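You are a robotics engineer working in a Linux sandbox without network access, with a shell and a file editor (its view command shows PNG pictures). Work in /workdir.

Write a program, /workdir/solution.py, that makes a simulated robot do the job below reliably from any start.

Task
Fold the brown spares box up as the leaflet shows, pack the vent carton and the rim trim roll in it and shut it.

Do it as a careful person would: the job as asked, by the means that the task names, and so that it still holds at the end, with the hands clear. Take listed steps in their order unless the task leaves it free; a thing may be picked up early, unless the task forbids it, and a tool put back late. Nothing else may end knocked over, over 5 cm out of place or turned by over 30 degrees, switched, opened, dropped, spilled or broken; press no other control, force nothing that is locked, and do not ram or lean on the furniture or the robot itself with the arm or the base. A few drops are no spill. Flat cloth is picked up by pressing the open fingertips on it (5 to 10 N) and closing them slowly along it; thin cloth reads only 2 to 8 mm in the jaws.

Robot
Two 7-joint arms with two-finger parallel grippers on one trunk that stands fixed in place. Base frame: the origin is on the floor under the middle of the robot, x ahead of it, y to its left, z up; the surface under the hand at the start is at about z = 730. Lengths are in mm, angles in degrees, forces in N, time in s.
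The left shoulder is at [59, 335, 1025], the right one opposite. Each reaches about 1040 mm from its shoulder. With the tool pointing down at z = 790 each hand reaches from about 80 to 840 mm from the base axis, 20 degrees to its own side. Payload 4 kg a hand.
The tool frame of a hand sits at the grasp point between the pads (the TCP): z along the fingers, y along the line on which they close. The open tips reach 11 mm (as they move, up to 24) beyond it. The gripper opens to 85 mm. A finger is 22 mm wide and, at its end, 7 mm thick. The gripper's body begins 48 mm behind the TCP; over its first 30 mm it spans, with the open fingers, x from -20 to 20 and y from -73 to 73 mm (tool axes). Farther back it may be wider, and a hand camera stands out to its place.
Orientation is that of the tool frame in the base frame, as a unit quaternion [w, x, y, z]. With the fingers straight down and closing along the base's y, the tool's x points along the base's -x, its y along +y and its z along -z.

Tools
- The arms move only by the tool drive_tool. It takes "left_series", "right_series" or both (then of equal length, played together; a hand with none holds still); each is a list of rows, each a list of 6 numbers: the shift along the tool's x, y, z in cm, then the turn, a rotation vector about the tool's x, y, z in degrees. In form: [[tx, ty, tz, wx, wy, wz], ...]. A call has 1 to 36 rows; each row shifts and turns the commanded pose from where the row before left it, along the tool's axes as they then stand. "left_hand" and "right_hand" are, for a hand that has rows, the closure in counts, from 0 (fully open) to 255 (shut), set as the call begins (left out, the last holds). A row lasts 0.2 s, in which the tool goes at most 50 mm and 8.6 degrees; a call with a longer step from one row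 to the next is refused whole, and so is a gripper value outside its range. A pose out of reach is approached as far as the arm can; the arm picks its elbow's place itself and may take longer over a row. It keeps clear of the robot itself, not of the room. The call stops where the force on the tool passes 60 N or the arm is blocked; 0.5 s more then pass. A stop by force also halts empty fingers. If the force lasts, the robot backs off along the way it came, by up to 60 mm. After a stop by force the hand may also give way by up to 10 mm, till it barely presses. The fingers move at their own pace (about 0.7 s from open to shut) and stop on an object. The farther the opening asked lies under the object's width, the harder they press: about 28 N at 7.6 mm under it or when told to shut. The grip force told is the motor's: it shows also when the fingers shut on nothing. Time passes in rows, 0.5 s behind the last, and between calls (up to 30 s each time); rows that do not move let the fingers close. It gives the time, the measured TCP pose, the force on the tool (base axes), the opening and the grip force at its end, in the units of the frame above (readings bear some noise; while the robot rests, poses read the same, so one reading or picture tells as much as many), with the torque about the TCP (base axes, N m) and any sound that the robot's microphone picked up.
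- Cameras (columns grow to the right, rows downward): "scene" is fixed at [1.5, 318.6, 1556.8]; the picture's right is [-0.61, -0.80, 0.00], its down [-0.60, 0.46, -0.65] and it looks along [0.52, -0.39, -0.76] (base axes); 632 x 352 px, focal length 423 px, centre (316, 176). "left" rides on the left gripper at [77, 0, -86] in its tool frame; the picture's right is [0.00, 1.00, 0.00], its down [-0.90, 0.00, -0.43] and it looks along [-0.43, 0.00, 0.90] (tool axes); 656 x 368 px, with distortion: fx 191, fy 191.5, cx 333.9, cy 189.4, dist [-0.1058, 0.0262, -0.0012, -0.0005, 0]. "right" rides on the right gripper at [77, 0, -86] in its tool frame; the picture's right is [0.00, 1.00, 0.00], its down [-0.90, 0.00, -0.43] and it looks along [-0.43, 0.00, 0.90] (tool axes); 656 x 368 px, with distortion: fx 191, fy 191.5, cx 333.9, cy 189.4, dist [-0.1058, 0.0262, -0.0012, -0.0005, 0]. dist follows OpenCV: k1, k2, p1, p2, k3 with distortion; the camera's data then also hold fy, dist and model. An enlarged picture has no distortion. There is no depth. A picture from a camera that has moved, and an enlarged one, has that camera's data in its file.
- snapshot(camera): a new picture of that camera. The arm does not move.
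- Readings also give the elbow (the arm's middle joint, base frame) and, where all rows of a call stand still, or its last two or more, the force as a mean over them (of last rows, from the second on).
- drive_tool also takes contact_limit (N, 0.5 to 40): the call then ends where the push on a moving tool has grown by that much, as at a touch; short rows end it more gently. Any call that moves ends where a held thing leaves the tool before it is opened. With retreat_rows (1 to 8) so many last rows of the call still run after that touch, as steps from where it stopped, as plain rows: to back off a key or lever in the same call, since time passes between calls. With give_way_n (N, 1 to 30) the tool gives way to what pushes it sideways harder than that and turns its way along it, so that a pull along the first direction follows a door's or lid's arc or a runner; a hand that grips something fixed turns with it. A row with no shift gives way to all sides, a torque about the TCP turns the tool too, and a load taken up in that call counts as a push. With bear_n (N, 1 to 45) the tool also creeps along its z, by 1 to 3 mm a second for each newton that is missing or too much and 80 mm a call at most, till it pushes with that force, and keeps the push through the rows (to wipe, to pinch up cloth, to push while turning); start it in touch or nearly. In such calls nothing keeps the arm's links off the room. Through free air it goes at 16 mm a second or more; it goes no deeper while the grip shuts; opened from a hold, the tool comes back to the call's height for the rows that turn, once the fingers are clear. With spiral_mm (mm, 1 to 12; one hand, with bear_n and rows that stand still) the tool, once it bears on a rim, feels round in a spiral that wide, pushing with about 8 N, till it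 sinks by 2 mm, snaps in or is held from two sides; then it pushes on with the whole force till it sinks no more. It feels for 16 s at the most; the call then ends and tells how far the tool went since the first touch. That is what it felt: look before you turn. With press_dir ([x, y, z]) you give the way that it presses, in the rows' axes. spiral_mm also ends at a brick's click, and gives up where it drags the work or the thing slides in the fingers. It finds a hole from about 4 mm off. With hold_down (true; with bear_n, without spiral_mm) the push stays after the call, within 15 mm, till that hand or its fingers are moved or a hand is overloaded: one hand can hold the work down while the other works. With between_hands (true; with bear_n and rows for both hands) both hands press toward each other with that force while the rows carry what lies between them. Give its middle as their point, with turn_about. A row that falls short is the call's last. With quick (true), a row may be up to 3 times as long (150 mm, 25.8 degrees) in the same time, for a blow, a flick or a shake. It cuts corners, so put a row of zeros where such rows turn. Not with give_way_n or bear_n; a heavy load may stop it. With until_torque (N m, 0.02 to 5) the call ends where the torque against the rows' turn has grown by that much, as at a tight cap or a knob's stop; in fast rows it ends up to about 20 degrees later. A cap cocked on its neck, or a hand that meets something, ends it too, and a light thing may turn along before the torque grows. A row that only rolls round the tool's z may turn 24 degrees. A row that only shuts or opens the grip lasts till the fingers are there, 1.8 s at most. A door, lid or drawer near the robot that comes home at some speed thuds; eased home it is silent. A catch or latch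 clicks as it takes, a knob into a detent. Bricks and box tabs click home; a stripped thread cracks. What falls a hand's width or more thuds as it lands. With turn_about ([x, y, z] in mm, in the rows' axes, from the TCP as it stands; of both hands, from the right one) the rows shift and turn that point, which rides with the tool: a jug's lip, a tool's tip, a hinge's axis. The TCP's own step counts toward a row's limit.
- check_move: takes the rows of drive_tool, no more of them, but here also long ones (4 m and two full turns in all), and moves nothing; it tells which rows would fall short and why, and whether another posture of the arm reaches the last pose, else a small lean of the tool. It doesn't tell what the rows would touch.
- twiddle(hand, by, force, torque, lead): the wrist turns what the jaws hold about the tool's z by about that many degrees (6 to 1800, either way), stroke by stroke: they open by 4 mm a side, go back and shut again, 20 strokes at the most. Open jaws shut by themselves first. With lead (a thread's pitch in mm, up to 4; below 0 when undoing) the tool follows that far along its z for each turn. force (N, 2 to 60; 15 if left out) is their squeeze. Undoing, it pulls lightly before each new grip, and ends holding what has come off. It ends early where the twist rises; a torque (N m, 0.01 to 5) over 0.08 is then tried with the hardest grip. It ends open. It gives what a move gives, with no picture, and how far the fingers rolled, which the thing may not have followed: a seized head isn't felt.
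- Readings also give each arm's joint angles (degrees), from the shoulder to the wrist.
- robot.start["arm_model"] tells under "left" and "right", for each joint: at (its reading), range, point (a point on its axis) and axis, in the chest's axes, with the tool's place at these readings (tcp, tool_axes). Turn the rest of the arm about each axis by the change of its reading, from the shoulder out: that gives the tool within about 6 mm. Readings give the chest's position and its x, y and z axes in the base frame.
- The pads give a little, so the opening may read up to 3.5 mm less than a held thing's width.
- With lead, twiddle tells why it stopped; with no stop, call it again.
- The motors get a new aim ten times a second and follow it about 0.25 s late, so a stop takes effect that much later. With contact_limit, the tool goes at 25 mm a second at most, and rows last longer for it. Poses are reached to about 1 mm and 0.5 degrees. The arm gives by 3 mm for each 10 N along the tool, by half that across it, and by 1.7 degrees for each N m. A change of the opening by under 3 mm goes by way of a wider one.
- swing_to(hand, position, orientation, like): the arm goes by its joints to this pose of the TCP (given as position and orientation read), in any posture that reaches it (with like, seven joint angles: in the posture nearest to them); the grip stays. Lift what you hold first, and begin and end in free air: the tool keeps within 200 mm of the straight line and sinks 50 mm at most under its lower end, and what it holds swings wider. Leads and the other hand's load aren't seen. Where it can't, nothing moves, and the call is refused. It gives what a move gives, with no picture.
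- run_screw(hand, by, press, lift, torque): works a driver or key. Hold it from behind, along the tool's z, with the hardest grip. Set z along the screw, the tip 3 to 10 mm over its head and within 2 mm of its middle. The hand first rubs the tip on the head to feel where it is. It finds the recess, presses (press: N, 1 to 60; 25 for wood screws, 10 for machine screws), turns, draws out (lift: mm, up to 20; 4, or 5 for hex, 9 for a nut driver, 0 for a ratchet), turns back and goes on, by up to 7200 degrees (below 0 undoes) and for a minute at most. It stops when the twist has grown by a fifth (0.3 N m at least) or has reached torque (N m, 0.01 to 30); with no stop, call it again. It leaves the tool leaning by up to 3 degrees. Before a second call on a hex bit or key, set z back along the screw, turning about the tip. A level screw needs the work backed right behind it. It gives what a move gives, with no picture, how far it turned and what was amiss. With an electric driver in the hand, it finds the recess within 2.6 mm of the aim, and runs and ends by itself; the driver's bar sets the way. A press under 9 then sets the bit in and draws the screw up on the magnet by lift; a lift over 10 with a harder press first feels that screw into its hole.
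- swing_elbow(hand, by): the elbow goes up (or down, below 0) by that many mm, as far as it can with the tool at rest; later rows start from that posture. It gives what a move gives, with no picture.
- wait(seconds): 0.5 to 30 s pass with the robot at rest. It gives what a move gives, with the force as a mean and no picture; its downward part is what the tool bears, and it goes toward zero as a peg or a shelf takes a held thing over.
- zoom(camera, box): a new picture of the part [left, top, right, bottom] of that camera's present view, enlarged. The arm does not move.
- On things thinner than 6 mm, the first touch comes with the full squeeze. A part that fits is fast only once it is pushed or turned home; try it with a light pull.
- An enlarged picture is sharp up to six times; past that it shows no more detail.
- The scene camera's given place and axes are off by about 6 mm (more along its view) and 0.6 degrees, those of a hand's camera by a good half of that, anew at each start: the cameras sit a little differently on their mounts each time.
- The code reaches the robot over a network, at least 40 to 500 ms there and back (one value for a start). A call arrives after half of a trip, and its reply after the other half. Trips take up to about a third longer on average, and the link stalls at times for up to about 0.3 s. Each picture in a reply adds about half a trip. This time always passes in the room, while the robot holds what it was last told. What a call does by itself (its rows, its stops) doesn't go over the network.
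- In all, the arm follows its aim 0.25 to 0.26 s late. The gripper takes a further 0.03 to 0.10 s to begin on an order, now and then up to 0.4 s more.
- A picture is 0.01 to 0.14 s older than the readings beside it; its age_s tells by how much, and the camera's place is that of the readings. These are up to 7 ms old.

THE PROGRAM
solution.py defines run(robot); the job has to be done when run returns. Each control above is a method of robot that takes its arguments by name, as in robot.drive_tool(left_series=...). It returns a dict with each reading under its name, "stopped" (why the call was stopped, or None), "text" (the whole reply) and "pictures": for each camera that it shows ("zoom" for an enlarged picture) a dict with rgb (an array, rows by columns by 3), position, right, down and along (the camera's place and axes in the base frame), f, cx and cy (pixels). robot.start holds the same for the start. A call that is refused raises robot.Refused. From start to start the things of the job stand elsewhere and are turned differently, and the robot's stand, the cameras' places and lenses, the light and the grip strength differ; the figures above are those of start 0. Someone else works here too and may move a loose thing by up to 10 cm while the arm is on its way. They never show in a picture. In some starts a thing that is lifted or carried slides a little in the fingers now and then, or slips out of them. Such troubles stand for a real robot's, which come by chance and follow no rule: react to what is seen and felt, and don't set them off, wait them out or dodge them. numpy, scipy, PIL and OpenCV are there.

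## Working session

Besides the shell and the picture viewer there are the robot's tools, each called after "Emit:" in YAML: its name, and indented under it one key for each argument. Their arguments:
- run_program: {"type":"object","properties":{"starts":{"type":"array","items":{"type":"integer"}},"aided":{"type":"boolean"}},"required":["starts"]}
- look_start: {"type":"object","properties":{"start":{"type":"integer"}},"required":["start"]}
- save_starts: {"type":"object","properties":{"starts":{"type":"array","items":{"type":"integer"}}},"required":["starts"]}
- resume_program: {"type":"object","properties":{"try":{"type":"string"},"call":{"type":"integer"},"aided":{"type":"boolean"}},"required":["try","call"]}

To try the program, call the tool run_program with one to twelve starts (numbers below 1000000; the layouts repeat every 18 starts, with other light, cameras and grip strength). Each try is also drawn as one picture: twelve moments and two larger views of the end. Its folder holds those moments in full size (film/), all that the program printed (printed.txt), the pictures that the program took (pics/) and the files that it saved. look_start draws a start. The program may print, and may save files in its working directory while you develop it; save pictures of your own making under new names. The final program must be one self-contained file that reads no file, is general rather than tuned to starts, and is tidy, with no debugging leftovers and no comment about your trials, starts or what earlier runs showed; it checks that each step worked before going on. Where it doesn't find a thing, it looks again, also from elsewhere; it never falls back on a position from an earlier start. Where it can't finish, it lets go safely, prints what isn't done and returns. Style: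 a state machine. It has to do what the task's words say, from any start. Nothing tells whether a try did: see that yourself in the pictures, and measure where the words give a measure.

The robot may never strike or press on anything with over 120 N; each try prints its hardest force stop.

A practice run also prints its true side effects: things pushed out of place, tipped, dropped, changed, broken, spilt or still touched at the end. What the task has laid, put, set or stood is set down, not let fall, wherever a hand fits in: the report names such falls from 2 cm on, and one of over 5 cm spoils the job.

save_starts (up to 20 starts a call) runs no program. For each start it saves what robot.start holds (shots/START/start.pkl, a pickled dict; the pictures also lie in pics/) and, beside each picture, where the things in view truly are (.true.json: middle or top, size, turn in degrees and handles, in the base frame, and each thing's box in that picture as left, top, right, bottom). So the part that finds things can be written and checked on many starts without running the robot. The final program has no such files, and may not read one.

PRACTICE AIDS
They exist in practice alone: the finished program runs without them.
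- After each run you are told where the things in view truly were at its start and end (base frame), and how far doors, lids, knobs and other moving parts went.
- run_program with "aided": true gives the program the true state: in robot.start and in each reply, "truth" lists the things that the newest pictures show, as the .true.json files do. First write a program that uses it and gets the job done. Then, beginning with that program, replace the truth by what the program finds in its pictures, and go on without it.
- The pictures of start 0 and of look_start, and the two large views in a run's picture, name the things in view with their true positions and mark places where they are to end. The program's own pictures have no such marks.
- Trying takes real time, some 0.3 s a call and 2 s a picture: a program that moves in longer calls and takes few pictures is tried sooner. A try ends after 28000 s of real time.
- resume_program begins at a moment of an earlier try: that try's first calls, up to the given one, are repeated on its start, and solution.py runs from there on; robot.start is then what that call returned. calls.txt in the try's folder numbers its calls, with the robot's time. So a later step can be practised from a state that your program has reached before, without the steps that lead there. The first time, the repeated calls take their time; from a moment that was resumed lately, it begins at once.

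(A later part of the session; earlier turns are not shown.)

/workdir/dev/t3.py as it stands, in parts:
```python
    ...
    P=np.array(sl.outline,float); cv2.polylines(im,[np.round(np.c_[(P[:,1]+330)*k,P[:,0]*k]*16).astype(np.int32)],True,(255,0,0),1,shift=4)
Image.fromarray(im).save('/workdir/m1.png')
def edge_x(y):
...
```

View /workdir/runs/073_start119/film.png

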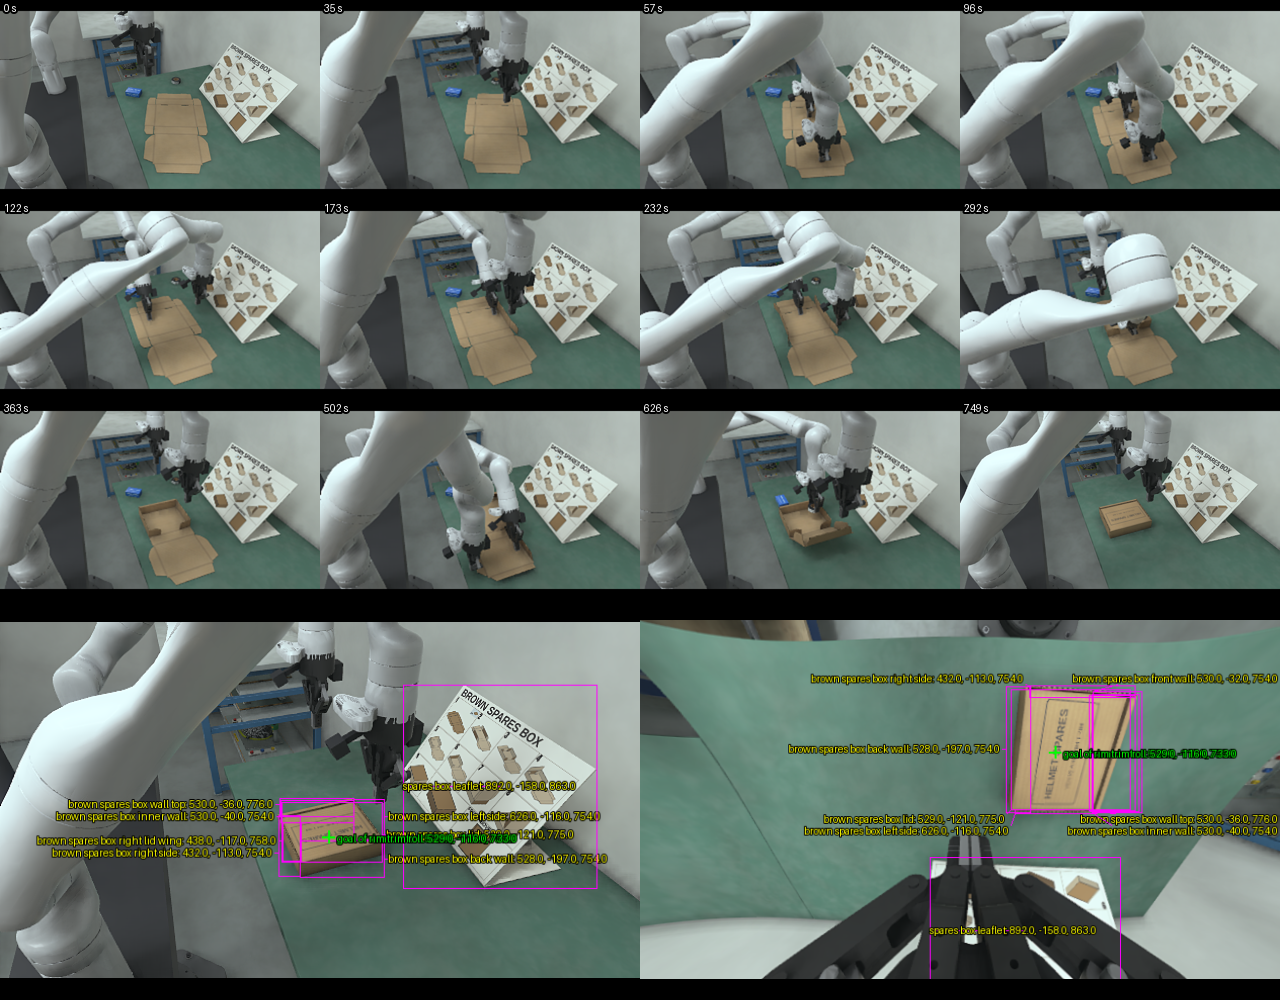

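```bash
cd /workdir; cat > dev/ends.py <<'EOF'
"""ends.py RUNNO: per start, the packed open box and the shut box, from the program's own pictures"""
import sys,glob,json,cv2,numpy as np
tiles=[]
for d in sorted(glob.glob(f'/workdir/runs/{sys.argv[1]}_*')):
    fs=sorted(glob.glob(d+'/pics/*_left.png'),key=lambda f:int(f.split('/')[-1].split('_')[0]))
    def blue(f):
        im=cv2.imread(f).astype(int); return ((im[...,0]>im[...,2]+70)&(im[...,0]>140))[40:330,120:540].sum()
    def crop(f):
        im=cv2.imread(f); i=im.astype(int); m=((i[...,2]>i[...,1]+8)&(i[...,1]>i[...,0]+15)).astype(np.uint8)
        n,l,st,c=cv2.connectedComponentsWithStats(cv2.morphologyEx(m,cv2.MORPH_CLOSE,np.ones((5,5)))); k=1+st[1:,4].argmax(); x,y,w,h=st[k,:4]
        s=max(w,h*4//3)+30; cx,cy=x+w/2,y+h/2
        return cv2.warpAffine(im,np.array([[213/s,0,106-cx*213/s],[0,213/s,80-cy*213/s]]),(213,160))
    packed=[f for f in fs[-8:] if blue(f)>250]
    end=cv2.imread(sorted(glob.glob(d+'/film/*'))[-1]); end=cv2.resize(end,(256,160),interpolation=cv2.INTER_AREA)
    t=np.hstack([crop(packed[-1]) if packed else np.zeros((160,213,3),np.uint8),crop(fs[-2]),end])
    cv2.putText(t,d.split('start')[-1],(3,14),0,.5,(0,255,255),1); tiles.append(t)
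if len(tiles)%2: tiles.append(tiles[0]*0)
cv2.imwrite('/workdir/m1.png',np.vstack([np.hstack(tiles[i:i+2]) for i in range(0,len(tiles),2)]))
EOF
python3 dev/ends.py 073
```

```text
(no output)
```

View /workdir/m1.png

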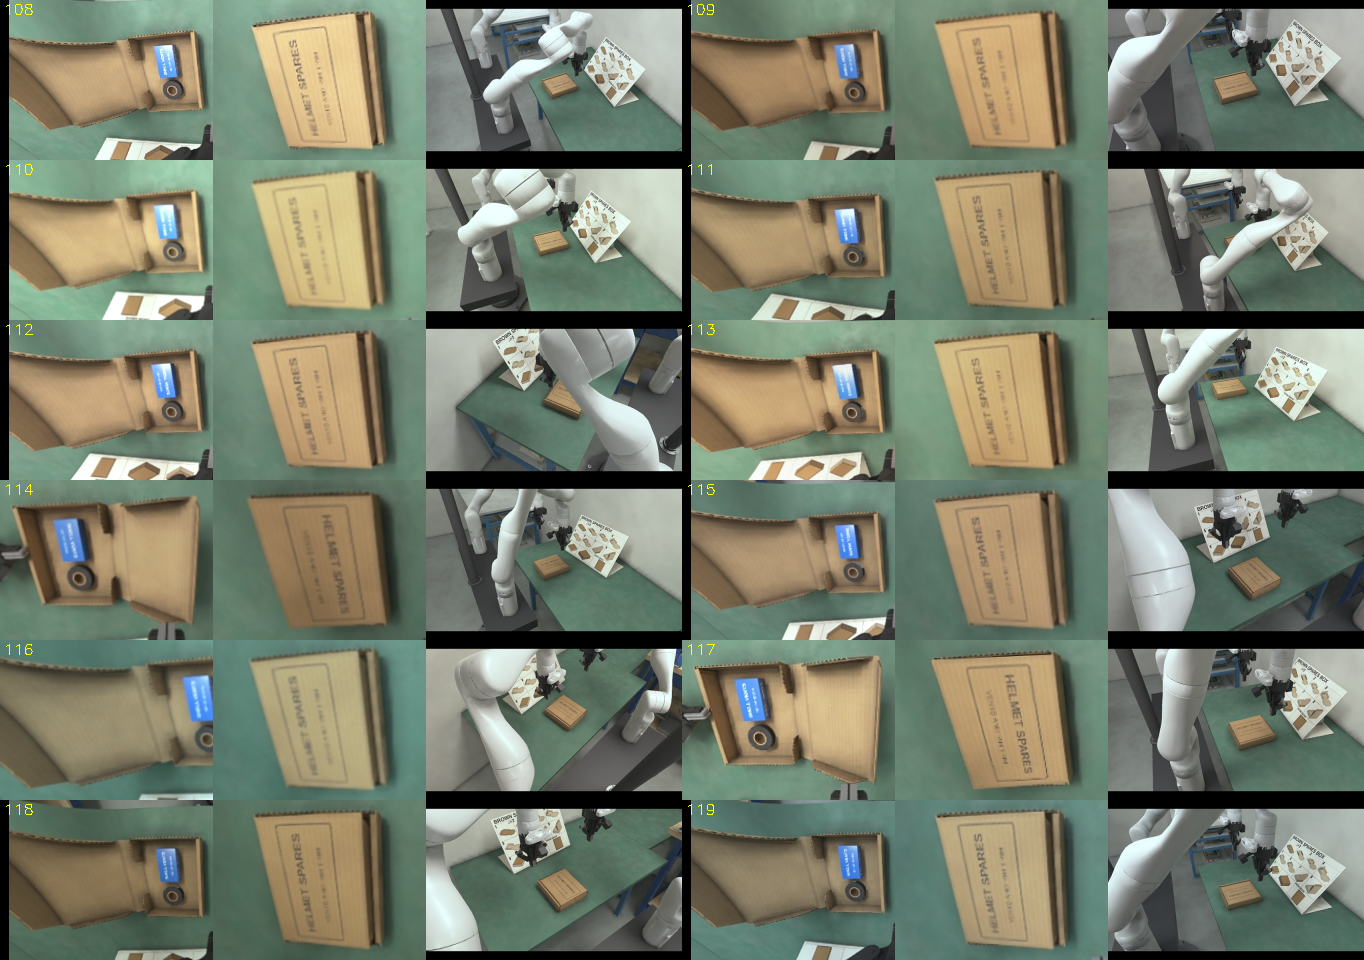

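Emit:
run_program:
  starts: [120,121,122,123,124,125,128,129,131,132,135,143]

```text
start 120: the program ran to its end; ended at 796 s after 368 calls; force stops 0; side effects: none; picture: runs/074_start120/film.png
truly, at the start (base frame, mm): brown spares box middle [549.0, -30.0, 731.0], turned 173.0 degrees; vent carton middle [403.0, 155.0, 744.0], turned 8.0 degrees; brown spares box inside top [549.0, -32.0, 733.0], turned 173.0 degrees; rim trim roll middle [479.0, 242.0, 740.0], turned 171.0 degrees; brown spares box lid middle [524.0, -232.0, 731.0], turned to 0.0 degrees (shut 90.0, open 0.0); brown spares box back wall middle [536.0, -134.0, 731.0], turned to -0.0 degrees (shut 90.0, open 0.0); brown spares box right lid wing middle [416.0, -222.0, 731.0], turned to 0.0 degrees (shut 90.0, open 0.0); brown spares box right back ear middle [418.0, -119.0, 731.0], turned to 0.0 degrees (shut 90.0, open 0.0); brown spares box left lid wing middle [632.0, -248.0, 731.0], turned to 0.0 degrees (shut 90.0, open 0.0); brown spares box lid flap middle [513.0, -326.0, 731.0], turned to 0.0 degrees (shut 90.0, open 0.0); brown spares box left back ear middle [654.0, -148.0, 731.0], turned to 0.0 degrees (shut 90.0, open 0.0); brown spares box right side middle [431.0, -16.0, 731.0], turned to 0.0 degrees (shut 90.0, open 0.0); brown spares box left side middle [667.0, -45.0, 731.0], turned to 0.0 degrees (shut 90.0, open 0.0); brown spares box inner wall middle [568.0, 124.0, 731.0], turned to 0.0 degrees (shut 90.0, open 0.0); brown spares box wall top middle [565.0, 99.0, 731.0], turned to -0.0 degrees (shut 90.0, open 0.0); brown spares box front wall middle [561.0, 73.0, 731.0], turned to -0.0 degrees (shut 90.0, open 0.0)
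truly, at the end (base frame, mm): brown spares box inside top [532.0, -80.0, 733.0], turned -179.0 degrees; brown spares box wall top middle [531.0, 0.0, 776.0], turned to 93.4 degrees (shut 90.0, open 0.0); brown spares box front wall middle [531.0, 3.0, 754.0], turned to 89.4 degrees (shut 90.0, open 0.0); brown spares box inner wall middle [531.0, -4.0, 754.0], turned to 85.7 degrees (shut 90.0, open 0.0); brown spares box lid flap middle [531.0, -8.0, 755.0], turned to 85.6 degrees (shut 90.0, open 0.0); brown spares box back wall middle [532.0, -161.0, 754.0], turned to 87.3 degrees (shut 90.0, open 0.0); brown spares box lid middle [532.0, -85.0, 775.0], turned to 94.0 degrees (shut 90.0, open 0.0); brown spares box left side middle [628.0, -77.0, 754.0], turned to 89.6 degrees (shut 90.0, open 0.0); brown spares box right lid wing middle [442.0, -84.0, 758.0], turned to 97.3 degrees (shut 90.0, open 0.0); brown spares box right side middle [435.0, -79.0, 754.0], turned to 89.6 degrees (shut 90.0, open 0.0); spares box leaflet middle [854.0, -44.0, 863.0], turned -94.0 degrees
truly, parts that move: brown spares box lid turns from 90 (shut) to 0 (open) degrees: 0 at the start, -1.1 to 94 on the way, 94 at the end; brown spares box back wall turns from 90 (shut) to 0 (open) degrees: -0 at the start, -2.1 to 90.6 on the way, 87.3 at the end; brown spares box right lid wing turns from 90 (shut) to 0 (open) degrees: 0 at the start, 0 to 170.8 on the way, 97.3 at the end; brown spares box right back ear turns from 90 (shut) to 0 (open) degrees: 0 at the start, -27.9 to 167.9 on the way, 89.4 at the end; brown spares box left lid wing turns from 90 (shut) to 0 (open) degrees: 0 at the start, 0 to 172 on the way, 97.9 at the end; brown spares box lid flap turns from 90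 (shut) to 0 (open) degrees: 0 at the start, 0 to 108.8 on the way, 85.6 at the end; brown spares box left back ear turns from 90 (shut) to 0 (open) degrees: 0 at the start, -27.9 to 167.6 on the way, 89.4 at the end; brown spares box right side turns from 90 (shut) to 0 (open) degrees: 0 at the start, 0 to 146.4 on the way, 89.6 at the end
fold the far side: the things are not where the work needs them
The box is packed and shut.

start 121: the program ran to its end; ended at 837 s after 387 calls; force stops 0; side effects: none; picture: runs/074_start121/film.png
truly, at the start (base frame, mm): brown spares box middle [420.0, -3.0, 731.0], turned -150.0 degrees; vent carton middle [373.0, 298.0, 744.0], turned -118.0 degrees; brown spares box inside top [421.0, -4.0, 733.0], turned -150.0 degrees; rim trim roll middle [576.0, 188.0, 740.0], turned -156.0 degrees; brown spares box right side middle [317.0, -62.0, 731.0], turned to 0.0 degrees (shut 90.0, open 0.0); brown spares box right back ear middle [368.0, -152.0, 731.0], turned to 0.0 degrees (shut 90.0, open 0.0); brown spares box back wall middle [472.0, -94.0, 731.0], turned to -0.0 degrees (shut 90.0, open 0.0); brown spares box right front ear middle [264.0, 31.0, 731.0], turned to -0.0 degrees (shut 90.0, open 0.0); brown spares box front wall middle [369.0, 88.0, 731.0], turned to -0.0 degrees (shut 90.0, open 0.0); brown spares box wall top middle [356.0, 110.0, 731.0], turned to -0.0 degrees (shut 90.0, open 0.0); brown spares box left side middle [524.0, 56.0, 731.0], turned to 0.0 degrees (shut 90.0, open 0.0); brown spares box inner wall middle [343.0, 132.0, 731.0], turned to 0.0 degrees (shut 90.0, open 0.0); brown spares box right lid wing middle [427.0, -236.0, 731.0], turned to 0.0 degrees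 (shut 90.0, open 0.0); brown spares box lid middle [521.0, -180.0, 731.0], turned to 0.0 degrees (shut 90.0, open 0.0); brown spares box left back ear middle [575.0, -34.0, 731.0], turned to 0.0 degrees (shut 90.0, open 0.0); brown spares box left front ear middle [471.0, 149.0, 731.0], turned to -0.0 degrees (shut 90.0, open 0.0)
truly, at the end (base frame, mm): brown spares box inside top [448.0, -194.0, 733.0], turned -178.0 degrees; brown spares box wall top middle [446.0, -114.0, 776.0], turned to 93.6 degrees (shut 90.0, open 0.0); brown spares box front wall middle [446.0, -111.0, 754.0], turned to 89.4 degrees (shut 90.0, open 0.0); brown spares box lid flap middle [446.0, -122.0, 756.0], turned to 85.9 degrees (shut 90.0, open 0.0); brown spares box inner wall middle [446.0, -118.0, 754.0], turned to 85.5 degrees (shut 90.0, open 0.0); brown spares box back wall middle [450.0, -275.0, 754.0], turned to 87.3 degrees (shut 90.0, open 0.0); brown spares box lid middle [448.0, -200.0, 775.0], turned to 93.7 degrees (shut 90.0, open 0.0); brown spares box left side middle [544.0, -190.0, 754.0], turned to 89.6 degrees (shut 90.0, open 0.0); brown spares box right lid wing middle [358.0, -199.0, 758.0], turned to 96.3 degrees (shut 90.0, open 0.0); brown spares box right side middle [351.0, -195.0, 754.0], turned to 89.6 degrees (shut 90.0, open 0.0); spares box leaflet middle [750.0, -85.0, 863.0], turned -85.0 degrees
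truly, parts that move: brown spares box right side turns from 90 (shut) to 0 (open) degrees: 0 at the start, 0 to 145.2 on the way, 89.6 at the end; brown spares box right back ear turns from 90 (shut) to 0 (open) degrees: 0 at the start, -25.8 to 167.2 on the way, 89.4 at the end; brown spares box back wall turns from 90 (shut) to 0 (open) degrees: -0 at the start, -1.4 to 90.6 on the way, 87.3 at the end; brown spares box right front ear turns from 90 (shut) to 0 (open) degrees: -0 at the start, -25.8 to 168.3 on the way, 89.6 at the end; brown spares box front wall turns from 90 (shut) to 0 (open) degrees: -0 at the start, -0.1 to 91.3 on the way, 89.4 at the end; brown spares box wall top turns from 90 (shut) to 0 (open) degrees: -0 at the start, -0 to 97.6 on the way, 93.6 at the end; brown spares box left side turns from 90 (shut) to 0 (open) degrees: 0 at the start, 0 to 146.6 on the way, 89.6 at the end; brown spares box inner wall turns from 90 (shut) to 0 (open) degrees: 0 at the start, 0 to 110.1 on the way, 85.5 at the end
fold the far side: the things are not where the work needs them
The box is packed and shut.

start 122: the program ran to its end; ended at 702 s after 369 calls; force stops 0; side effects: none; picture: runs/074_start122/film.png
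truly, at the start (base frame, mm): brown spares box middle [420.0, -48.0, 731.0], turned -153.0 degrees; vent carton middle [434.0, 329.0, 744.0], turned 114.0 degrees; brown spares box inside top [421.0, -49.0, 733.0], turned -153.0 degrees; rim trim roll middle [395.0, 219.0, 740.0], turned -126.0 degrees; brown spares box left back ear middle [573.0, -87.0, 731.0], turned to 0.0 degrees (shut 90.0, open 0.0); spares box leaflet middle [757.0, -122.0, 863.0], turned -84.0 degrees; brown spares box back wall middle [467.0, -141.0, 731.0], turned to -0.0 degrees (shut 90.0, open 0.0); brown spares box left side middle [526.0, 6.0, 731.0], turned to 0.0 degrees (shut 90.0, open 0.0); brown spares box left lid wing middle [610.0, -183.0, 731.0], turned to 0.0 degrees (shut 90.0, open 0.0); brown spares box lid middle [511.0, -230.0, 731.0], turned to 0.0 degrees (shut 90.0, open 0.0); brown spares box right back ear middle [360.0, -194.0, 731.0], turned to 0.0 degrees (shut 90.0, open 0.0); brown spares box left front ear middle [478.0, 101.0, 731.0], turned to -0.0 degrees (shut 90.0, open 0.0); brown spares box front wall middle [373.0, 45.0, 731.0], turned to -0.0 degrees (shut 90.0, open 0.0); brown spares box lid flap middle [553.0, -314.0, 731.0], turned to 0.0 degrees (shut 90.0, open 0.0); brown spares box right side middle [313.0, -101.0, 731.0], turned to 0.0 degrees (shut 90.0, open 0.0); brown spares box right lid wing middle [415.0, -281.0, 731.0], turned to 0.0 degrees (shut 90.0, open 0.0)
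truly, at the end (base frame, mm): brown spares box inside top [445.0, -194.0, 733.0], turned -179.0 degrees; brown spares box wall top middle [443.0, -114.0, 777.0], turned to 88.7 degrees (shut 90.0, open 0.0); brown spares box front wall middle [443.0, -110.0, 754.0], turned to 89.3 degrees (shut 90.0, open 0.0); brown spares box inner wall middle [443.0, -118.0, 755.0], turned to 90.4 degrees (shut 90.0, open 0.0); brown spares box lid flap middle [443.0, -122.0, 755.0], turned to 85.7 degrees (shut 90.0, open 0.0); brown spares box back wall middle [447.0, -275.0, 754.0], turned to 87.3 degrees (shut 90.0, open 0.0); brown spares box lid middle [445.0, -199.0, 775.0], turned to 93.9 degrees (shut 90.0, open 0.0); brown spares box left side middle [542.0, -190.0, 754.0], turned to 89.4 degrees (shut 90.0, open 0.0); brown spares box right lid wing middle [355.0, -199.0, 758.0], turned to 96.3 degrees (shut 90.0, open 0.0); brown spares box right side middle [348.0, -194.0, 754.0], turned to 89.4 degrees (shut 90.0, open 0.0); spares box leaflet middle [757.0, -122.0, 863.0], turned -84.0 degrees
truly, parts that move: brown spares box left back ear turns from 90 (shut) to 0 (open) degrees: 0 at the start, -27.9 to 170.3 on the way, 89.4 at the end; brown spares box back wall turns from 90 (shut) to 0 (open) degrees: -0 at the start, -2 to 90.6 on the way, 87.3 at the end; brown spares box left side turns from 90 (shut) to 0 (open) degrees: 0 at the start, 0 to 146.6 on the way, 89.4 at the end; brown spares box left lid wing turns from 90 (shut) to 0 (open) degrees: 0 at the start, 0 to 171.2 on the way, 96 at the end; brown spares box lid turns from 90 (shut) to 0 (open) degrees: 0 at the start, -0.2 to 93.9 on the way, 93.9 at the end; brown spares box right back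 ear turns from 90 (shut) to 0 (open) degrees: 0 at the start, -35.9 to 168.1 on the way, 89.4 at the end; brown spares box left front ear turns from 90 (shut) to 0 (open) degrees: -0 at the start, -27.9 to 168.5 on the way, 89.6 at the end; brown spares box front wall turns from 90 (shut) to 0 (open) degrees: -0 at the start, -0.1 to 91.4 on the way, 89.3 at the end
fold the far side: the things are not where the work needs them
The box is packed and shut.

start 123: the program ran to its end; ended at 731 s after 377 calls; force stops 0; side effects: none; picture: runs/074_start123/film.png
truly, at the start (base frame, mm): brown spares box middle [441.0, -223.0, 731.0], turned -174.0 degrees; vent carton middle [338.0, 181.0, 744.0], turned -58.0 degrees; brown spares box inside top [441.0, -224.0, 733.0], turned -174.0 degrees; rim trim roll middle [475.0, 92.0, 740.0], turned 98.0 degrees; brown spares box left side middle [559.0, -209.0, 731.0], turned to 0.0 degrees (shut 90.0, open 0.0); brown spares box back wall middle [452.0, -326.0, 731.0], turned to -0.0 degrees (shut 90.0, open 0.0); brown spares box left back ear middle [570.0, -312.0, 731.0], turned to 0.0 degrees (shut 90.0, open 0.0); brown spares box inner wall middle [423.0, -68.0, 731.0], turned to 0.0 degrees (shut 90.0, open 0.0); brown spares box front wall middle [429.0, -119.0, 731.0], turned to -0.0 degrees (shut 90.0, open 0.0); brown spares box left front ear middle [547.0, -103.0, 731.0], turned to -0.0 degrees (shut 90.0, open 0.0); brown spares box wall top middle [426.0, -93.0, 731.0], turned to -0.0 degrees (shut 90.0, open 0.0); brown spares box right side middle [322.0, -236.0, 731.0], turned to 0.0 degrees (shut 90.0, open 0.0); brown spares box right back ear middle [334.0,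 -339.0, 731.0], turned to 0.0 degrees (shut 90.0, open 0.0); brown spares box lid middle [463.0, -425.0, 731.0], turned to 0.0 degrees (shut 90.0, open 0.0); brown spares box left lid wing middle [572.0, -415.0, 731.0], turned to 0.0 degrees (shut 90.0, open 0.0); brown spares box right front ear middle [311.0, -130.0, 731.0], turned to -0.0 degrees (shut 90.0, open 0.0)
truly, at the end (base frame, mm): brown spares box inside top [457.0, -165.0, 733.0], turned -178.0 degrees; brown spares box wall top middle [454.0, -85.0, 776.0], turned to 93.5 degrees (shut 90.0, open 0.0); brown spares box front wall middle [454.0, -82.0, 754.0], turned to 89.4 degrees (shut 90.0, open 0.0); brown spares box inner wall middle [454.0, -89.0, 754.0], turned to 85.6 degrees (shut 90.0, open 0.0); brown spares box lid flap middle [454.0, -93.0, 754.0], turned to 85.3 degrees (shut 90.0, open 0.0); brown spares box back wall middle [460.0, -246.0, 754.0], turned to 87.3 degrees (shut 90.0, open 0.0); brown spares box lid middle [457.0, -171.0, 774.0], turned to 94.3 degrees (shut 90.0, open 0.0); brown spares box left side middle [553.0, -160.0, 754.0], turned to 89.6 degrees (shut 90.0, open 0.0); brown spares box right lid wing middle [367.0, -172.0, 757.0], turned to 96.5 degrees (shut 90.0, open 0.0); brown spares box right side middle [360.0, -167.0, 754.0], turned to 89.6 degrees (shut 90.0, open 0.0); spares box leaflet middle [799.0, -240.0, 863.0], turned -90.0 degrees
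truly, parts that move: brown spares box left side turns from 90 (shut) to 0 (open) degrees: 0 at the start, 0 to 146.6 on the way, 89.6 at the end; brown spares box back wall turns from 90 (shut) to 0 (open) degrees: -0 at the start, -2 to 90.6 on the way, 87.3 at the end; brown spares box left back ear turns from 90 (shut) to 0 (open) degrees: 0 at the start, -27.9 to 167.4 on the way, 89.4 at the end; brown spares box inner wall turns from 90 (shut) to 0 (open) degrees: 0 at the start, 0 to 108.8 on the way, 85.6 at the end; brown spares box front wall turns from 90 (shut) to 0 (open) degrees: -0 at the start, -0.1 to 91.5 on the way, 89.4 at the end; brown spares box left front ear turns from 90 (shut) to 0 (open) degrees: -0 at the start, -27.9 to 168.1 on the way, 89.6 at the end; brown spares box wall top turns from 90 (shut) to 0 (open) degrees: -0 at the start, -0 to 97.7 on the way, 93.5 at the end; brown spares box right side turns from 90 (shut) to 0 (open) degrees: 0 at the start, 0 to 145.7 on the way, 89.6 at the end
fold the far side: the things are not where the work needs them
The box is packed and shut.

start 124: the program ran to its end; ended at 779 s after 377 calls; force stops 0; side effects: none; picture: runs/074_start124/film.png
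truly, at the start (base frame, mm): brown spares box middle [506.0, -81.0, 731.0], turned 171.0 degrees; vent carton middle [434.0, 290.0, 744.0], turned 63.0 degrees; brown spares box inside top [506.0, -82.0, 733.0], turned 171.0 degrees; rim trim roll middle [593.0, 163.0, 740.0], turned -92.0 degrees; brown spares box back wall middle [489.0, -184.0, 731.0], turned to -0.0 degrees (shut 90.0, open 0.0); brown spares box left back ear middle [607.0, -202.0, 731.0], turned to 0.0 degrees (shut 90.0, open 0.0); brown spares box left side middle [624.0, -100.0, 731.0], turned to 0.0 degrees (shut 90.0, open 0.0); brown spares box lid middle [473.0, -281.0, 731.0], turned to 0.0 degrees (shut 90.0, open 0.0); brown spares box right back ear middle [372.0, -164.0, 731.0], turned to 0.0 degrees (shut 90.0, open 0.0); brown spares box right side middle [389.0, -62.0, 731.0], turned to 0.0 degrees (shut 90.0, open 0.0); brown spares box left lid wing middle [581.0, -302.0, 731.0], turned to 0.0 degrees (shut 90.0, open 0.0); brown spares box front wall middle [523.0, 22.0, 731.0], turned to -0.0 degrees (shut 90.0, open 0.0); brown spares box inner wall middle [531.0, 73.0, 731.0], turned to 0.0 degrees (shut 90.0, open 0.0); spares box leaflet middle [805.0, -155.0, 863.0], turned -92.0 degrees; brown spares box left front ear middle [641.0, 5.0, 731.0], turned to -0.0 degrees (shut 90.0, open 0.0); brown spares box wall top middle [527.0, 48.0, 731.0], turned to -0.0 degrees (shut 90.0, open 0.0)
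truly, at the end (base frame, mm): brown spares box inside top [491.0, -93.0, 733.0], turned -180.0 degrees; brown spares box wall top middle [491.0, -13.0, 776.0], turned to 94.6 degrees (shut 90.0, open 0.0); brown spares box front wall middle [491.0, -10.0, 754.0], turned to 89.4 degrees (shut 90.0, open 0.0); brown spares box lid flap middle [491.0, -22.0, 755.0], turned to 85.7 degrees (shut 90.0, open 0.0); brown spares box inner wall middle [491.0, -17.0, 754.0], turned to 84.5 degrees (shut 90.0, open 0.0); brown spares box back wall middle [491.0, -174.0, 754.0], turned to 87.3 degrees (shut 90.0, open 0.0); brown spares box lid middle [491.0, -99.0, 775.0], turned to 93.9 degrees (shut 90.0, open 0.0); brown spares box left side middle [588.0, -92.0, 754.0], turned to 89.7 degrees (shut 90.0, open 0.0); brown spares box right lid wing middle [401.0, -96.0, 758.0], turned to 96.9 degrees (shut 90.0, open 0.0); brown spares box right side middle [395.0, -92.0, 754.0], turned to 89.7 degrees (shut 90.0, open 0.0); spares box leaflet middle [805.0, -155.0, 863.0], turned -92.0 degrees
truly, parts that move: brown spares box back wall turns from 90 (shut) to 0 (open) degrees: -0 at the start, -1.7 to 90.6 on the way, 87.3 at the end; brown spares box left back ear turns from 90 (shut) to 0 (open) degrees: 0 at the start, -26.7 to 168.6 on the way, 89.4 at the end; brown spares box left side turns from 90 (shut) to 0 (open) degrees: 0 at the start, 0 to 145.6 on the way, 89.7 at the end; brown spares box lid turns from 90 (shut) to 0 (open) degrees: 0 at the start, -0.8 to 93.9 on the way, 93.9 at the end; brown spares box right back ear turns from 90 (shut) to 0 (open) degrees: 0 at the start, -24.8 to 167.3 on the way, 89.4 at the end; brown spares box right side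 turns from 90 (shut) to 0 (open) degrees: 0 at the start, 0 to 144.9 on the way, 89.7 at the end; brown spares box left lid wing turns from 90 (shut) to 0 (open) degrees: 0 at the start, 0 to 171.7 on the way, 97 at the end; brown spares box front wall turns from 90 (shut) to 0 (open) degrees: -0 at the start, -0.1 to 91.2 on the way, 89.4 at the end
fold the far side: the things are not where the work needs them
The box is packed and shut.

start 125: the program ran to its end; ended at 757 s after 442 calls; force stops 0; side effects: none; picture: runs/074_start125/film.png
truly, at the start (base frame, mm): brown spares box middle [553.0, -139.0, 731.0], turned -32.0 degrees; vent carton middle [410.0, 188.0, 744.0], turned 5.0 degrees; brown spares box inside top [554.0, -138.0, 733.0], turned -32.0 degrees; rim trim roll middle [419.0, 35.0, 740.0], turned -87.0 degrees; brown spares box left lid wing middle [568.0, 94.0, 731.0], turned to 0.0 degrees (shut 90.0, open 0.0); brown spares box left back ear middle [506.0, 11.0, 731.0], turned to 0.0 degrees (shut 90.0, open 0.0); brown spares box lid middle [660.0, 34.0, 731.0], turned to 0.0 degrees (shut 90.0, open 0.0); brown spares box front wall middle [499.0, -228.0, 731.0], turned to -0.0 degrees (shut 90.0, open 0.0); brown spares box wall top middle [485.0, -250.0, 731.0], turned to -0.0 degrees (shut 90.0, open 0.0); brown spares box lid flap middle [709.0, 115.0, 731.0], turned to 0.0 degrees (shut 90.0, open 0.0); brown spares box inner wall middle [472.0, -272.0, 731.0], turned to 0.0 degrees (shut 90.0, open 0.0); brown spares box left front ear middle [396.0, -168.0, 731.0], turned to -0.0 degrees (shut 90.0, open 0.0); brown spares box back wall middle [608.0, -50.0, 731.0], turned to -0.0 degrees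 (shut 90.0, open 0.0); brown spares box right front ear middle [599.0, -292.0, 731.0], turned to -0.0 degrees (shut 90.0, open 0.0); brown spares box left side middle [452.0, -77.0, 731.0], turned to 0.0 degrees (shut 90.0, open 0.0); brown spares box right side middle [655.0, -202.0, 731.0], turned to 0.0 degrees (shut 90.0, open 0.0)
truly, at the end (base frame, mm): brown spares box inside top [430.0, -108.0, 733.0], turned 0.0 degrees; brown spares box wall top middle [430.0, -188.0, 776.0], turned to 93.1 degrees (shut 90.0, open 0.0); brown spares box front wall middle [430.0, -192.0, 754.0], turned to 89.4 degrees (shut 90.0, open 0.0); brown spares box inner wall middle [430.0, -185.0, 754.0], turned to 86.0 degrees (shut 90.0, open 0.0); brown spares box lid flap middle [430.0, -180.0, 755.0], turned to 85.7 degrees (shut 90.0, open 0.0); brown spares box back wall middle [430.0, -27.0, 754.0], turned to 87.3 degrees (shut 90.0, open 0.0); brown spares box lid middle [430.0, -103.0, 775.0], turned to 93.9 degrees (shut 90.0, open 0.0); brown spares box right side middle [527.0, -110.0, 754.0], turned to 89.7 degrees (shut 90.0, open 0.0); brown spares box left lid wing middle [339.0, -105.0, 758.0], turned to 94.8 degrees (shut 90.0, open 0.0); brown spares box left side middle [333.0, -109.0, 754.0], turned to 89.7 degrees (shut 90.0, open 0.0); spares box leaflet middle [871.0, -243.0, 863.0], turned -90.0 degrees
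truly, parts that move: brown spares box left lid wing turns from 90 (shut) to 0 (open) degrees: 0 at the start, 0 to 169.9 on the way, 94.8 at the end; brown spares box left back ear turns from 90 (shut) to 0 (open) degrees: 0 at the start, -26.6 to 168 on the way, 89.4 at the end; brown spares box lid turns from 90 (shut) to 0 (open) degrees: 0 at the start, -1.2 to 93.9 on the way, 93.9 at the end; brown spares box front wall turns from 90 (shut) to 0 (open) degrees: -0 at the start, -0.1 to 91.3 on the way, 89.4 at the end; brown spares box wall top turns from 90 (shut) to 0 (open) degrees: -0 at the start, -0 to 97.7 on the way, 93.1 at the end; brown spares box lid flap turns from 90 (shut) to 0 (open) degrees: 0 at the start, 0 to 109.7 on the way, 85.7 at the end; brown spares box inner wall turns from 90 (shut) to 0 (open) degrees: 0 at the start, 0 to 108.3 on the way, 86 at the end; brown spares box left front ear turns from 90 (shut) to 0 (open) degrees: -0 at the start, -26.6 to 170.5 on the way, 89.6 at the end
fold the far side: the things are not where the work needs them
shut the lid: the box is hard to reach
The box is packed and shut.

start 128: the program ran to its end; ended at 767 s after 416 calls; force stops 0; side effects: none; picture: runs/074_start128/film.png
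truly, at the start (base frame, mm): brown spares box middle [332.0, -251.0, 731.0], turned -172.0 degrees; vent carton middle [423.0, 69.0, 744.0], turned -100.0 degrees; brown spares box inside top [332.0, -253.0, 733.0], turned -172.0 degrees; rim trim roll middle [508.0, -41.0, 740.0], turned 122.0 degrees; brown spares box lid flap middle [375.0, -546.0, 731.0], turned to 0.0 degrees (shut 90.0, open 0.0); brown spares box left lid wing middle [470.0, -439.0, 731.0], turned to 0.0 degrees (shut 90.0, open 0.0); brown spares box lid middle [361.0, -452.0, 731.0], turned to 0.0 degrees (shut 90.0, open 0.0); brown spares box left front ear middle [435.0, -128.0, 731.0], turned to -0.0 degrees (shut 90.0, open 0.0); brown spares box inner wall middle [310.0, -97.0, 731.0], turned to 0.0 degrees (shut 90.0, open 0.0); brown spares box wall top middle [314.0, -122.0, 731.0], turned to -0.0 degrees (shut 90.0, open 0.0); brown spares box left back ear middle [465.0, -337.0, 731.0], turned to 0.0 degrees (shut 90.0, open 0.0); brown spares box front wall middle [317.0, -148.0, 731.0], turned to -0.0 degrees (shut 90.0, open 0.0); brown spares box right lid wing middle [254.0, -471.0, 731.0], turned to 0.0 degrees (shut 90.0, open 0.0); brown spares box back wall middle [347.0, -354.0, 731.0], turned to -0.0 degrees (shut 90.0, open 0.0); brown spares box left side middle [450.0, -234.0, 731.0], turned to 0.0 degrees (shut 90.0, open 0.0); brown spares box right back ear middle [229.0, -371.0, 731.0], turned to 0.0 degrees (shut 90.0, open 0.0)
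truly, at the end (base frame, mm): brown spares box inside top [432.0, -189.0, 733.0], turned -178.0 degrees; brown spares box wall top middle [429.0, -109.0, 776.0], turned to 93.7 degrees (shut 90.0, open 0.0); brown spares box front wall middle [429.0, -105.0, 754.0], turned to 89.4 degrees (shut 90.0, open 0.0); brown spares box lid flap middle [429.0, -117.0, 756.0], turned to 85.9 degrees (shut 90.0, open 0.0); brown spares box inner wall middle [429.0, -113.0, 754.0], turned to 85.4 degrees (shut 90.0, open 0.0); brown spares box back wall middle [435.0, -270.0, 754.0], turned to 87.3 degrees (shut 90.0, open 0.0); brown spares box lid middle [432.0, -194.0, 775.0], turned to 93.7 degrees (shut 90.0, open 0.0); brown spares box left side middle [528.0, -184.0, 754.0], turned to 89.7 degrees (shut 90.0, open 0.0); brown spares box right lid wing middle [342.0, -195.0, 758.0], turned to 96.6 degrees (shut 90.0, open 0.0); brown spares box right side middle [335.0, -191.0, 754.0], turned to 89.9 degrees (shut 90.0, open 0.0); spares box leaflet middle [730.0, -229.0, 863.0], turned -92.0 degrees
truly, parts that move: brown spares box lid flap turns from 90 (shut) to 0 (open) degrees: 0 at the start, 0 to 110.2 on the way, 85.9 at the end; brown spares box left lid wing turns from 90 (shut) to 0 (open) degrees: 0 at the start, 0 to 172 on the way, 96.5 at the end; brown spares box lid turns from 90 (shut) to 0 (open) degrees: 0 at the start, -1.1 to 93.7 on the way, 93.7 at the end; brown spares box left front ear turns from 90 (shut) to 0 (open) degrees: -0 at the start, -25.7 to 169.5 on the way, 89.6 at the end; brown spares box inner wall turns from 90 (shut) to 0 (open) degrees: 0 at the start, 0 to 108.6 on the way, 85.4 at the end; brown spares box wall top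 turns from 90 (shut) to 0 (open) degrees: -0 at the start, -0 to 98.1 on the way, 93.7 at the end; brown spares box left back ear turns from 90 (shut) to 0 (open) degrees: 0 at the start, -25.7 to 170.3 on the way, 89.4 at the end; brown spares box front wall turns from 90 (shut) to 0 (open) degrees: -0 at the start, -0.1 to 91.2 on the way, 89.4 at the end
fold the far side: the things are not where the work needs them
The box is packed and shut.

start 129: the program ran to its end; ended at 693 s after 397 calls; force stops 0; side effects: none; picture: runs/074_start129/film.png
truly, at the start (base frame, mm): brown spares box middle [407.0, -40.0, 731.0], turned 164.0 degrees; vent carton middle [268.0, 222.0, 744.0], turned -85.0 degrees; brown spares box inside top [406.0, -41.0, 733.0], turned 164.0 degrees; rim trim roll middle [452.0, 286.0, 740.0], turned -134.0 degrees; brown spares box left side middle [521.0, -73.0, 731.0], turned to 0.0 degrees (shut 90.0, open 0.0); brown spares box back wall middle [378.0, -140.0, 731.0], turned to -0.0 degrees (shut 90.0, open 0.0); brown spares box left back ear middle [492.0, -172.0, 731.0], turned to 0.0 degrees (shut 90.0, open 0.0); brown spares box front wall middle [436.0, 61.0, 731.0], turned to -0.0 degrees (shut 90.0, open 0.0); brown spares box left front ear middle [551.0, 30.0, 731.0], turned to -0.0 degrees (shut 90.0, open 0.0); brown spares box wall top middle [443.0, 86.0, 731.0], turned to -0.0 degrees (shut 90.0, open 0.0); spares box leaflet middle [709.0, -102.0, 863.0], turned -99.0 degrees; brown spares box inner wall middle [450.0, 110.0, 731.0], turned to 0.0 degrees (shut 90.0, open 0.0); brown spares box right side middle [292.0, -7.0, 731.0], turned to 0.0 degrees (shut 90.0, open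 0.0); brown spares box right back ear middle [264.0, -106.0, 731.0], turned to 0.0 degrees (shut 90.0, open 0.0); brown spares box lid middle [351.0, -235.0, 731.0], turned to 0.0 degrees (shut 90.0, open 0.0); brown spares box left lid wing middle [455.0, -268.0, 731.0], turned to 0.0 degrees (shut 90.0, open 0.0)
truly, at the end (base frame, mm): brown spares box inside top [396.0, 42.0, 733.0], turned -180.0 degrees; brown spares box wall top middle [395.0, 122.0, 776.0], turned to 94.4 degrees (shut 90.0, open 0.0); brown spares box front wall middle [395.0, 125.0, 754.0], turned to 89.4 degrees (shut 90.0, open 0.0); brown spares box inner wall middle [396.0, 118.0, 754.0], turned to 84.6 degrees (shut 90.0, open 0.0); brown spares box lid flap middle [396.0, 114.0, 755.0], turned to 85.5 degrees (shut 90.0, open 0.0); brown spares box back wall middle [397.0, -39.0, 754.0], turned to 87.3 degrees (shut 90.0, open 0.0); brown spares box lid middle [396.0, 36.0, 775.0], turned to 94.0 degrees (shut 90.0, open 0.0); brown spares box left side middle [493.0, 44.0, 754.0], turned to 89.8 degrees (shut 90.0, open 0.0); brown spares box right lid wing middle [306.0, 38.0, 757.0], turned to 96.9 degrees (shut 90.0, open 0.0); brown spares box right side middle [300.0, 43.0, 754.0], turned to 89.8 degrees (shut 90.0, open 0.0); spares box leaflet middle [709.0, -102.0, 863.0], turned -99.0 degrees
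truly, parts that move: brown spares box left side turns from 90 (shut) to 0 (open) degrees: 0 at the start, 0 to 146.5 on the way, 89.8 at the end; brown spares box back wall turns from 90 (shut) to 0 (open) degrees: -0 at the start, -1.7 to 90.6 on the way, 87.3 at the end; brown spares box left back ear turns from 90 (shut) to 0 (open) degrees: 0 at the start, -27.9 to 166.1 on the way, 89.4 at the end; brown spares box front wall turns from 90 (shut) to 0 (open) degrees: -0 at the start, -0.1 to 91.5 on the way, 89.4 at the end; brown spares box left front ear turns from 90 (shut) to 0 (open) degrees: -0 at the start, -27.9 to 165 on the way, 89.6 at the end; brown spares box wall top turns from 90 (shut) to 0 (open) degrees: -0 at the start, -0 to 97.5 on the way, 94.4 at the end; brown spares box inner wall turns from 90 (shut) to 0 (open) degrees: 0 at the start, 0 to 109.5 on the way, 84.6 at the end; brown spares box right side turns from 90 (shut) to 0 (open) degrees: 0 at the start, 0 to 145.8 on the way, 89.8 at the end
fold the far side: the things are not where the work needs them
The box is packed and shut.

start 131: the program ran to its end; ended at 831 s after 490 calls; force stops 0; side effects: none; picture: runs/074_start131/film.png
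truly, at the start (base frame, mm): brown spares box middle [422.0, -215.0, 731.0], turned -165.0 degrees; vent carton middle [407.0, 72.0, 744.0], turned 81.0 degrees; brown spares box inside top [422.0, -216.0, 733.0], turned -165.0 degrees; rim trim roll middle [270.0, 51.0, 740.0], turned 158.0 degrees; brown spares box lid middle [473.0, -412.0, 731.0], turned to 0.0 degrees (shut 90.0, open 0.0); brown spares box lid flap middle [496.0, -503.0, 731.0], turned to 0.0 degrees (shut 90.0, open 0.0); brown spares box left front ear middle [510.0, -82.0, 731.0], turned to -0.0 degrees (shut 90.0, open 0.0); spares box leaflet middle [687.0, -128.0, 863.0], turned -83.0 degrees; brown spares box right lid wing middle [368.0, -442.0, 731.0], turned to 0.0 degrees (shut 90.0, open 0.0); brown spares box left lid wing middle [579.0, -387.0, 731.0], turned to 0.0 degrees (shut 90.0, open 0.0); brown spares box back wall middle [448.0, -316.0, 731.0], turned to -0.0 degrees (shut 90.0, open 0.0); brown spares box inner wall middle [383.0, -64.0, 731.0], turned to 0.0 degrees (shut 90.0, open 0.0); brown spares box wall top middle [389.0, -89.0, 731.0], turned to -0.0 degrees (shut 90.0, open 0.0); brown spares box right back ear middle [333.0, -345.0, 731.0], turned to 0.0 degrees (shut 90.0, open 0.0); brown spares box left back ear middle [563.0, -285.0, 731.0], turned to 0.0 degrees (shut 90.0, open 0.0); brown spares box front wall middle [396.0, -114.0, 731.0], turned to -0.0 degrees (shut 90.0, open 0.0)
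truly, at the end (base frame, mm): brown spares box inside top [376.0, 65.0, 733.0], turned -178.0 degrees; brown spares box wall top middle [374.0, 146.0, 776.0], turned to 93.6 degrees (shut 90.0, open 0.0); brown spares box front wall middle [374.0, 149.0, 754.0], turned to 89.4 degrees (shut 90.0, open 0.0); brown spares box lid flap middle [374.0, 137.0, 756.0], turned to 85.8 degrees (shut 90.0, open 0.0); brown spares box inner wall middle [374.0, 142.0, 754.0], turned to 85.5 degrees (shut 90.0, open 0.0); brown spares box back wall middle [379.0, -15.0, 754.0], turned to 87.3 degrees (shut 90.0, open 0.0); brown spares box lid middle [376.0, 60.0, 775.0], turned to 93.7 degrees (shut 90.0, open 0.0); brown spares box left side middle [473.0, 70.0, 754.0], turned to 89.7 degrees (shut 90.0, open 0.0); brown spares box right lid wing middle [286.0, 60.0, 758.0], turned to 96.4 degrees (shut 90.0, open 0.0); brown spares box right side middle [280.0, 64.0, 754.0], turned to 90.0 degrees (shut 90.0, open 0.0); spares box leaflet middle [687.0, -128.0, 863.0], turned -83.0 degrees
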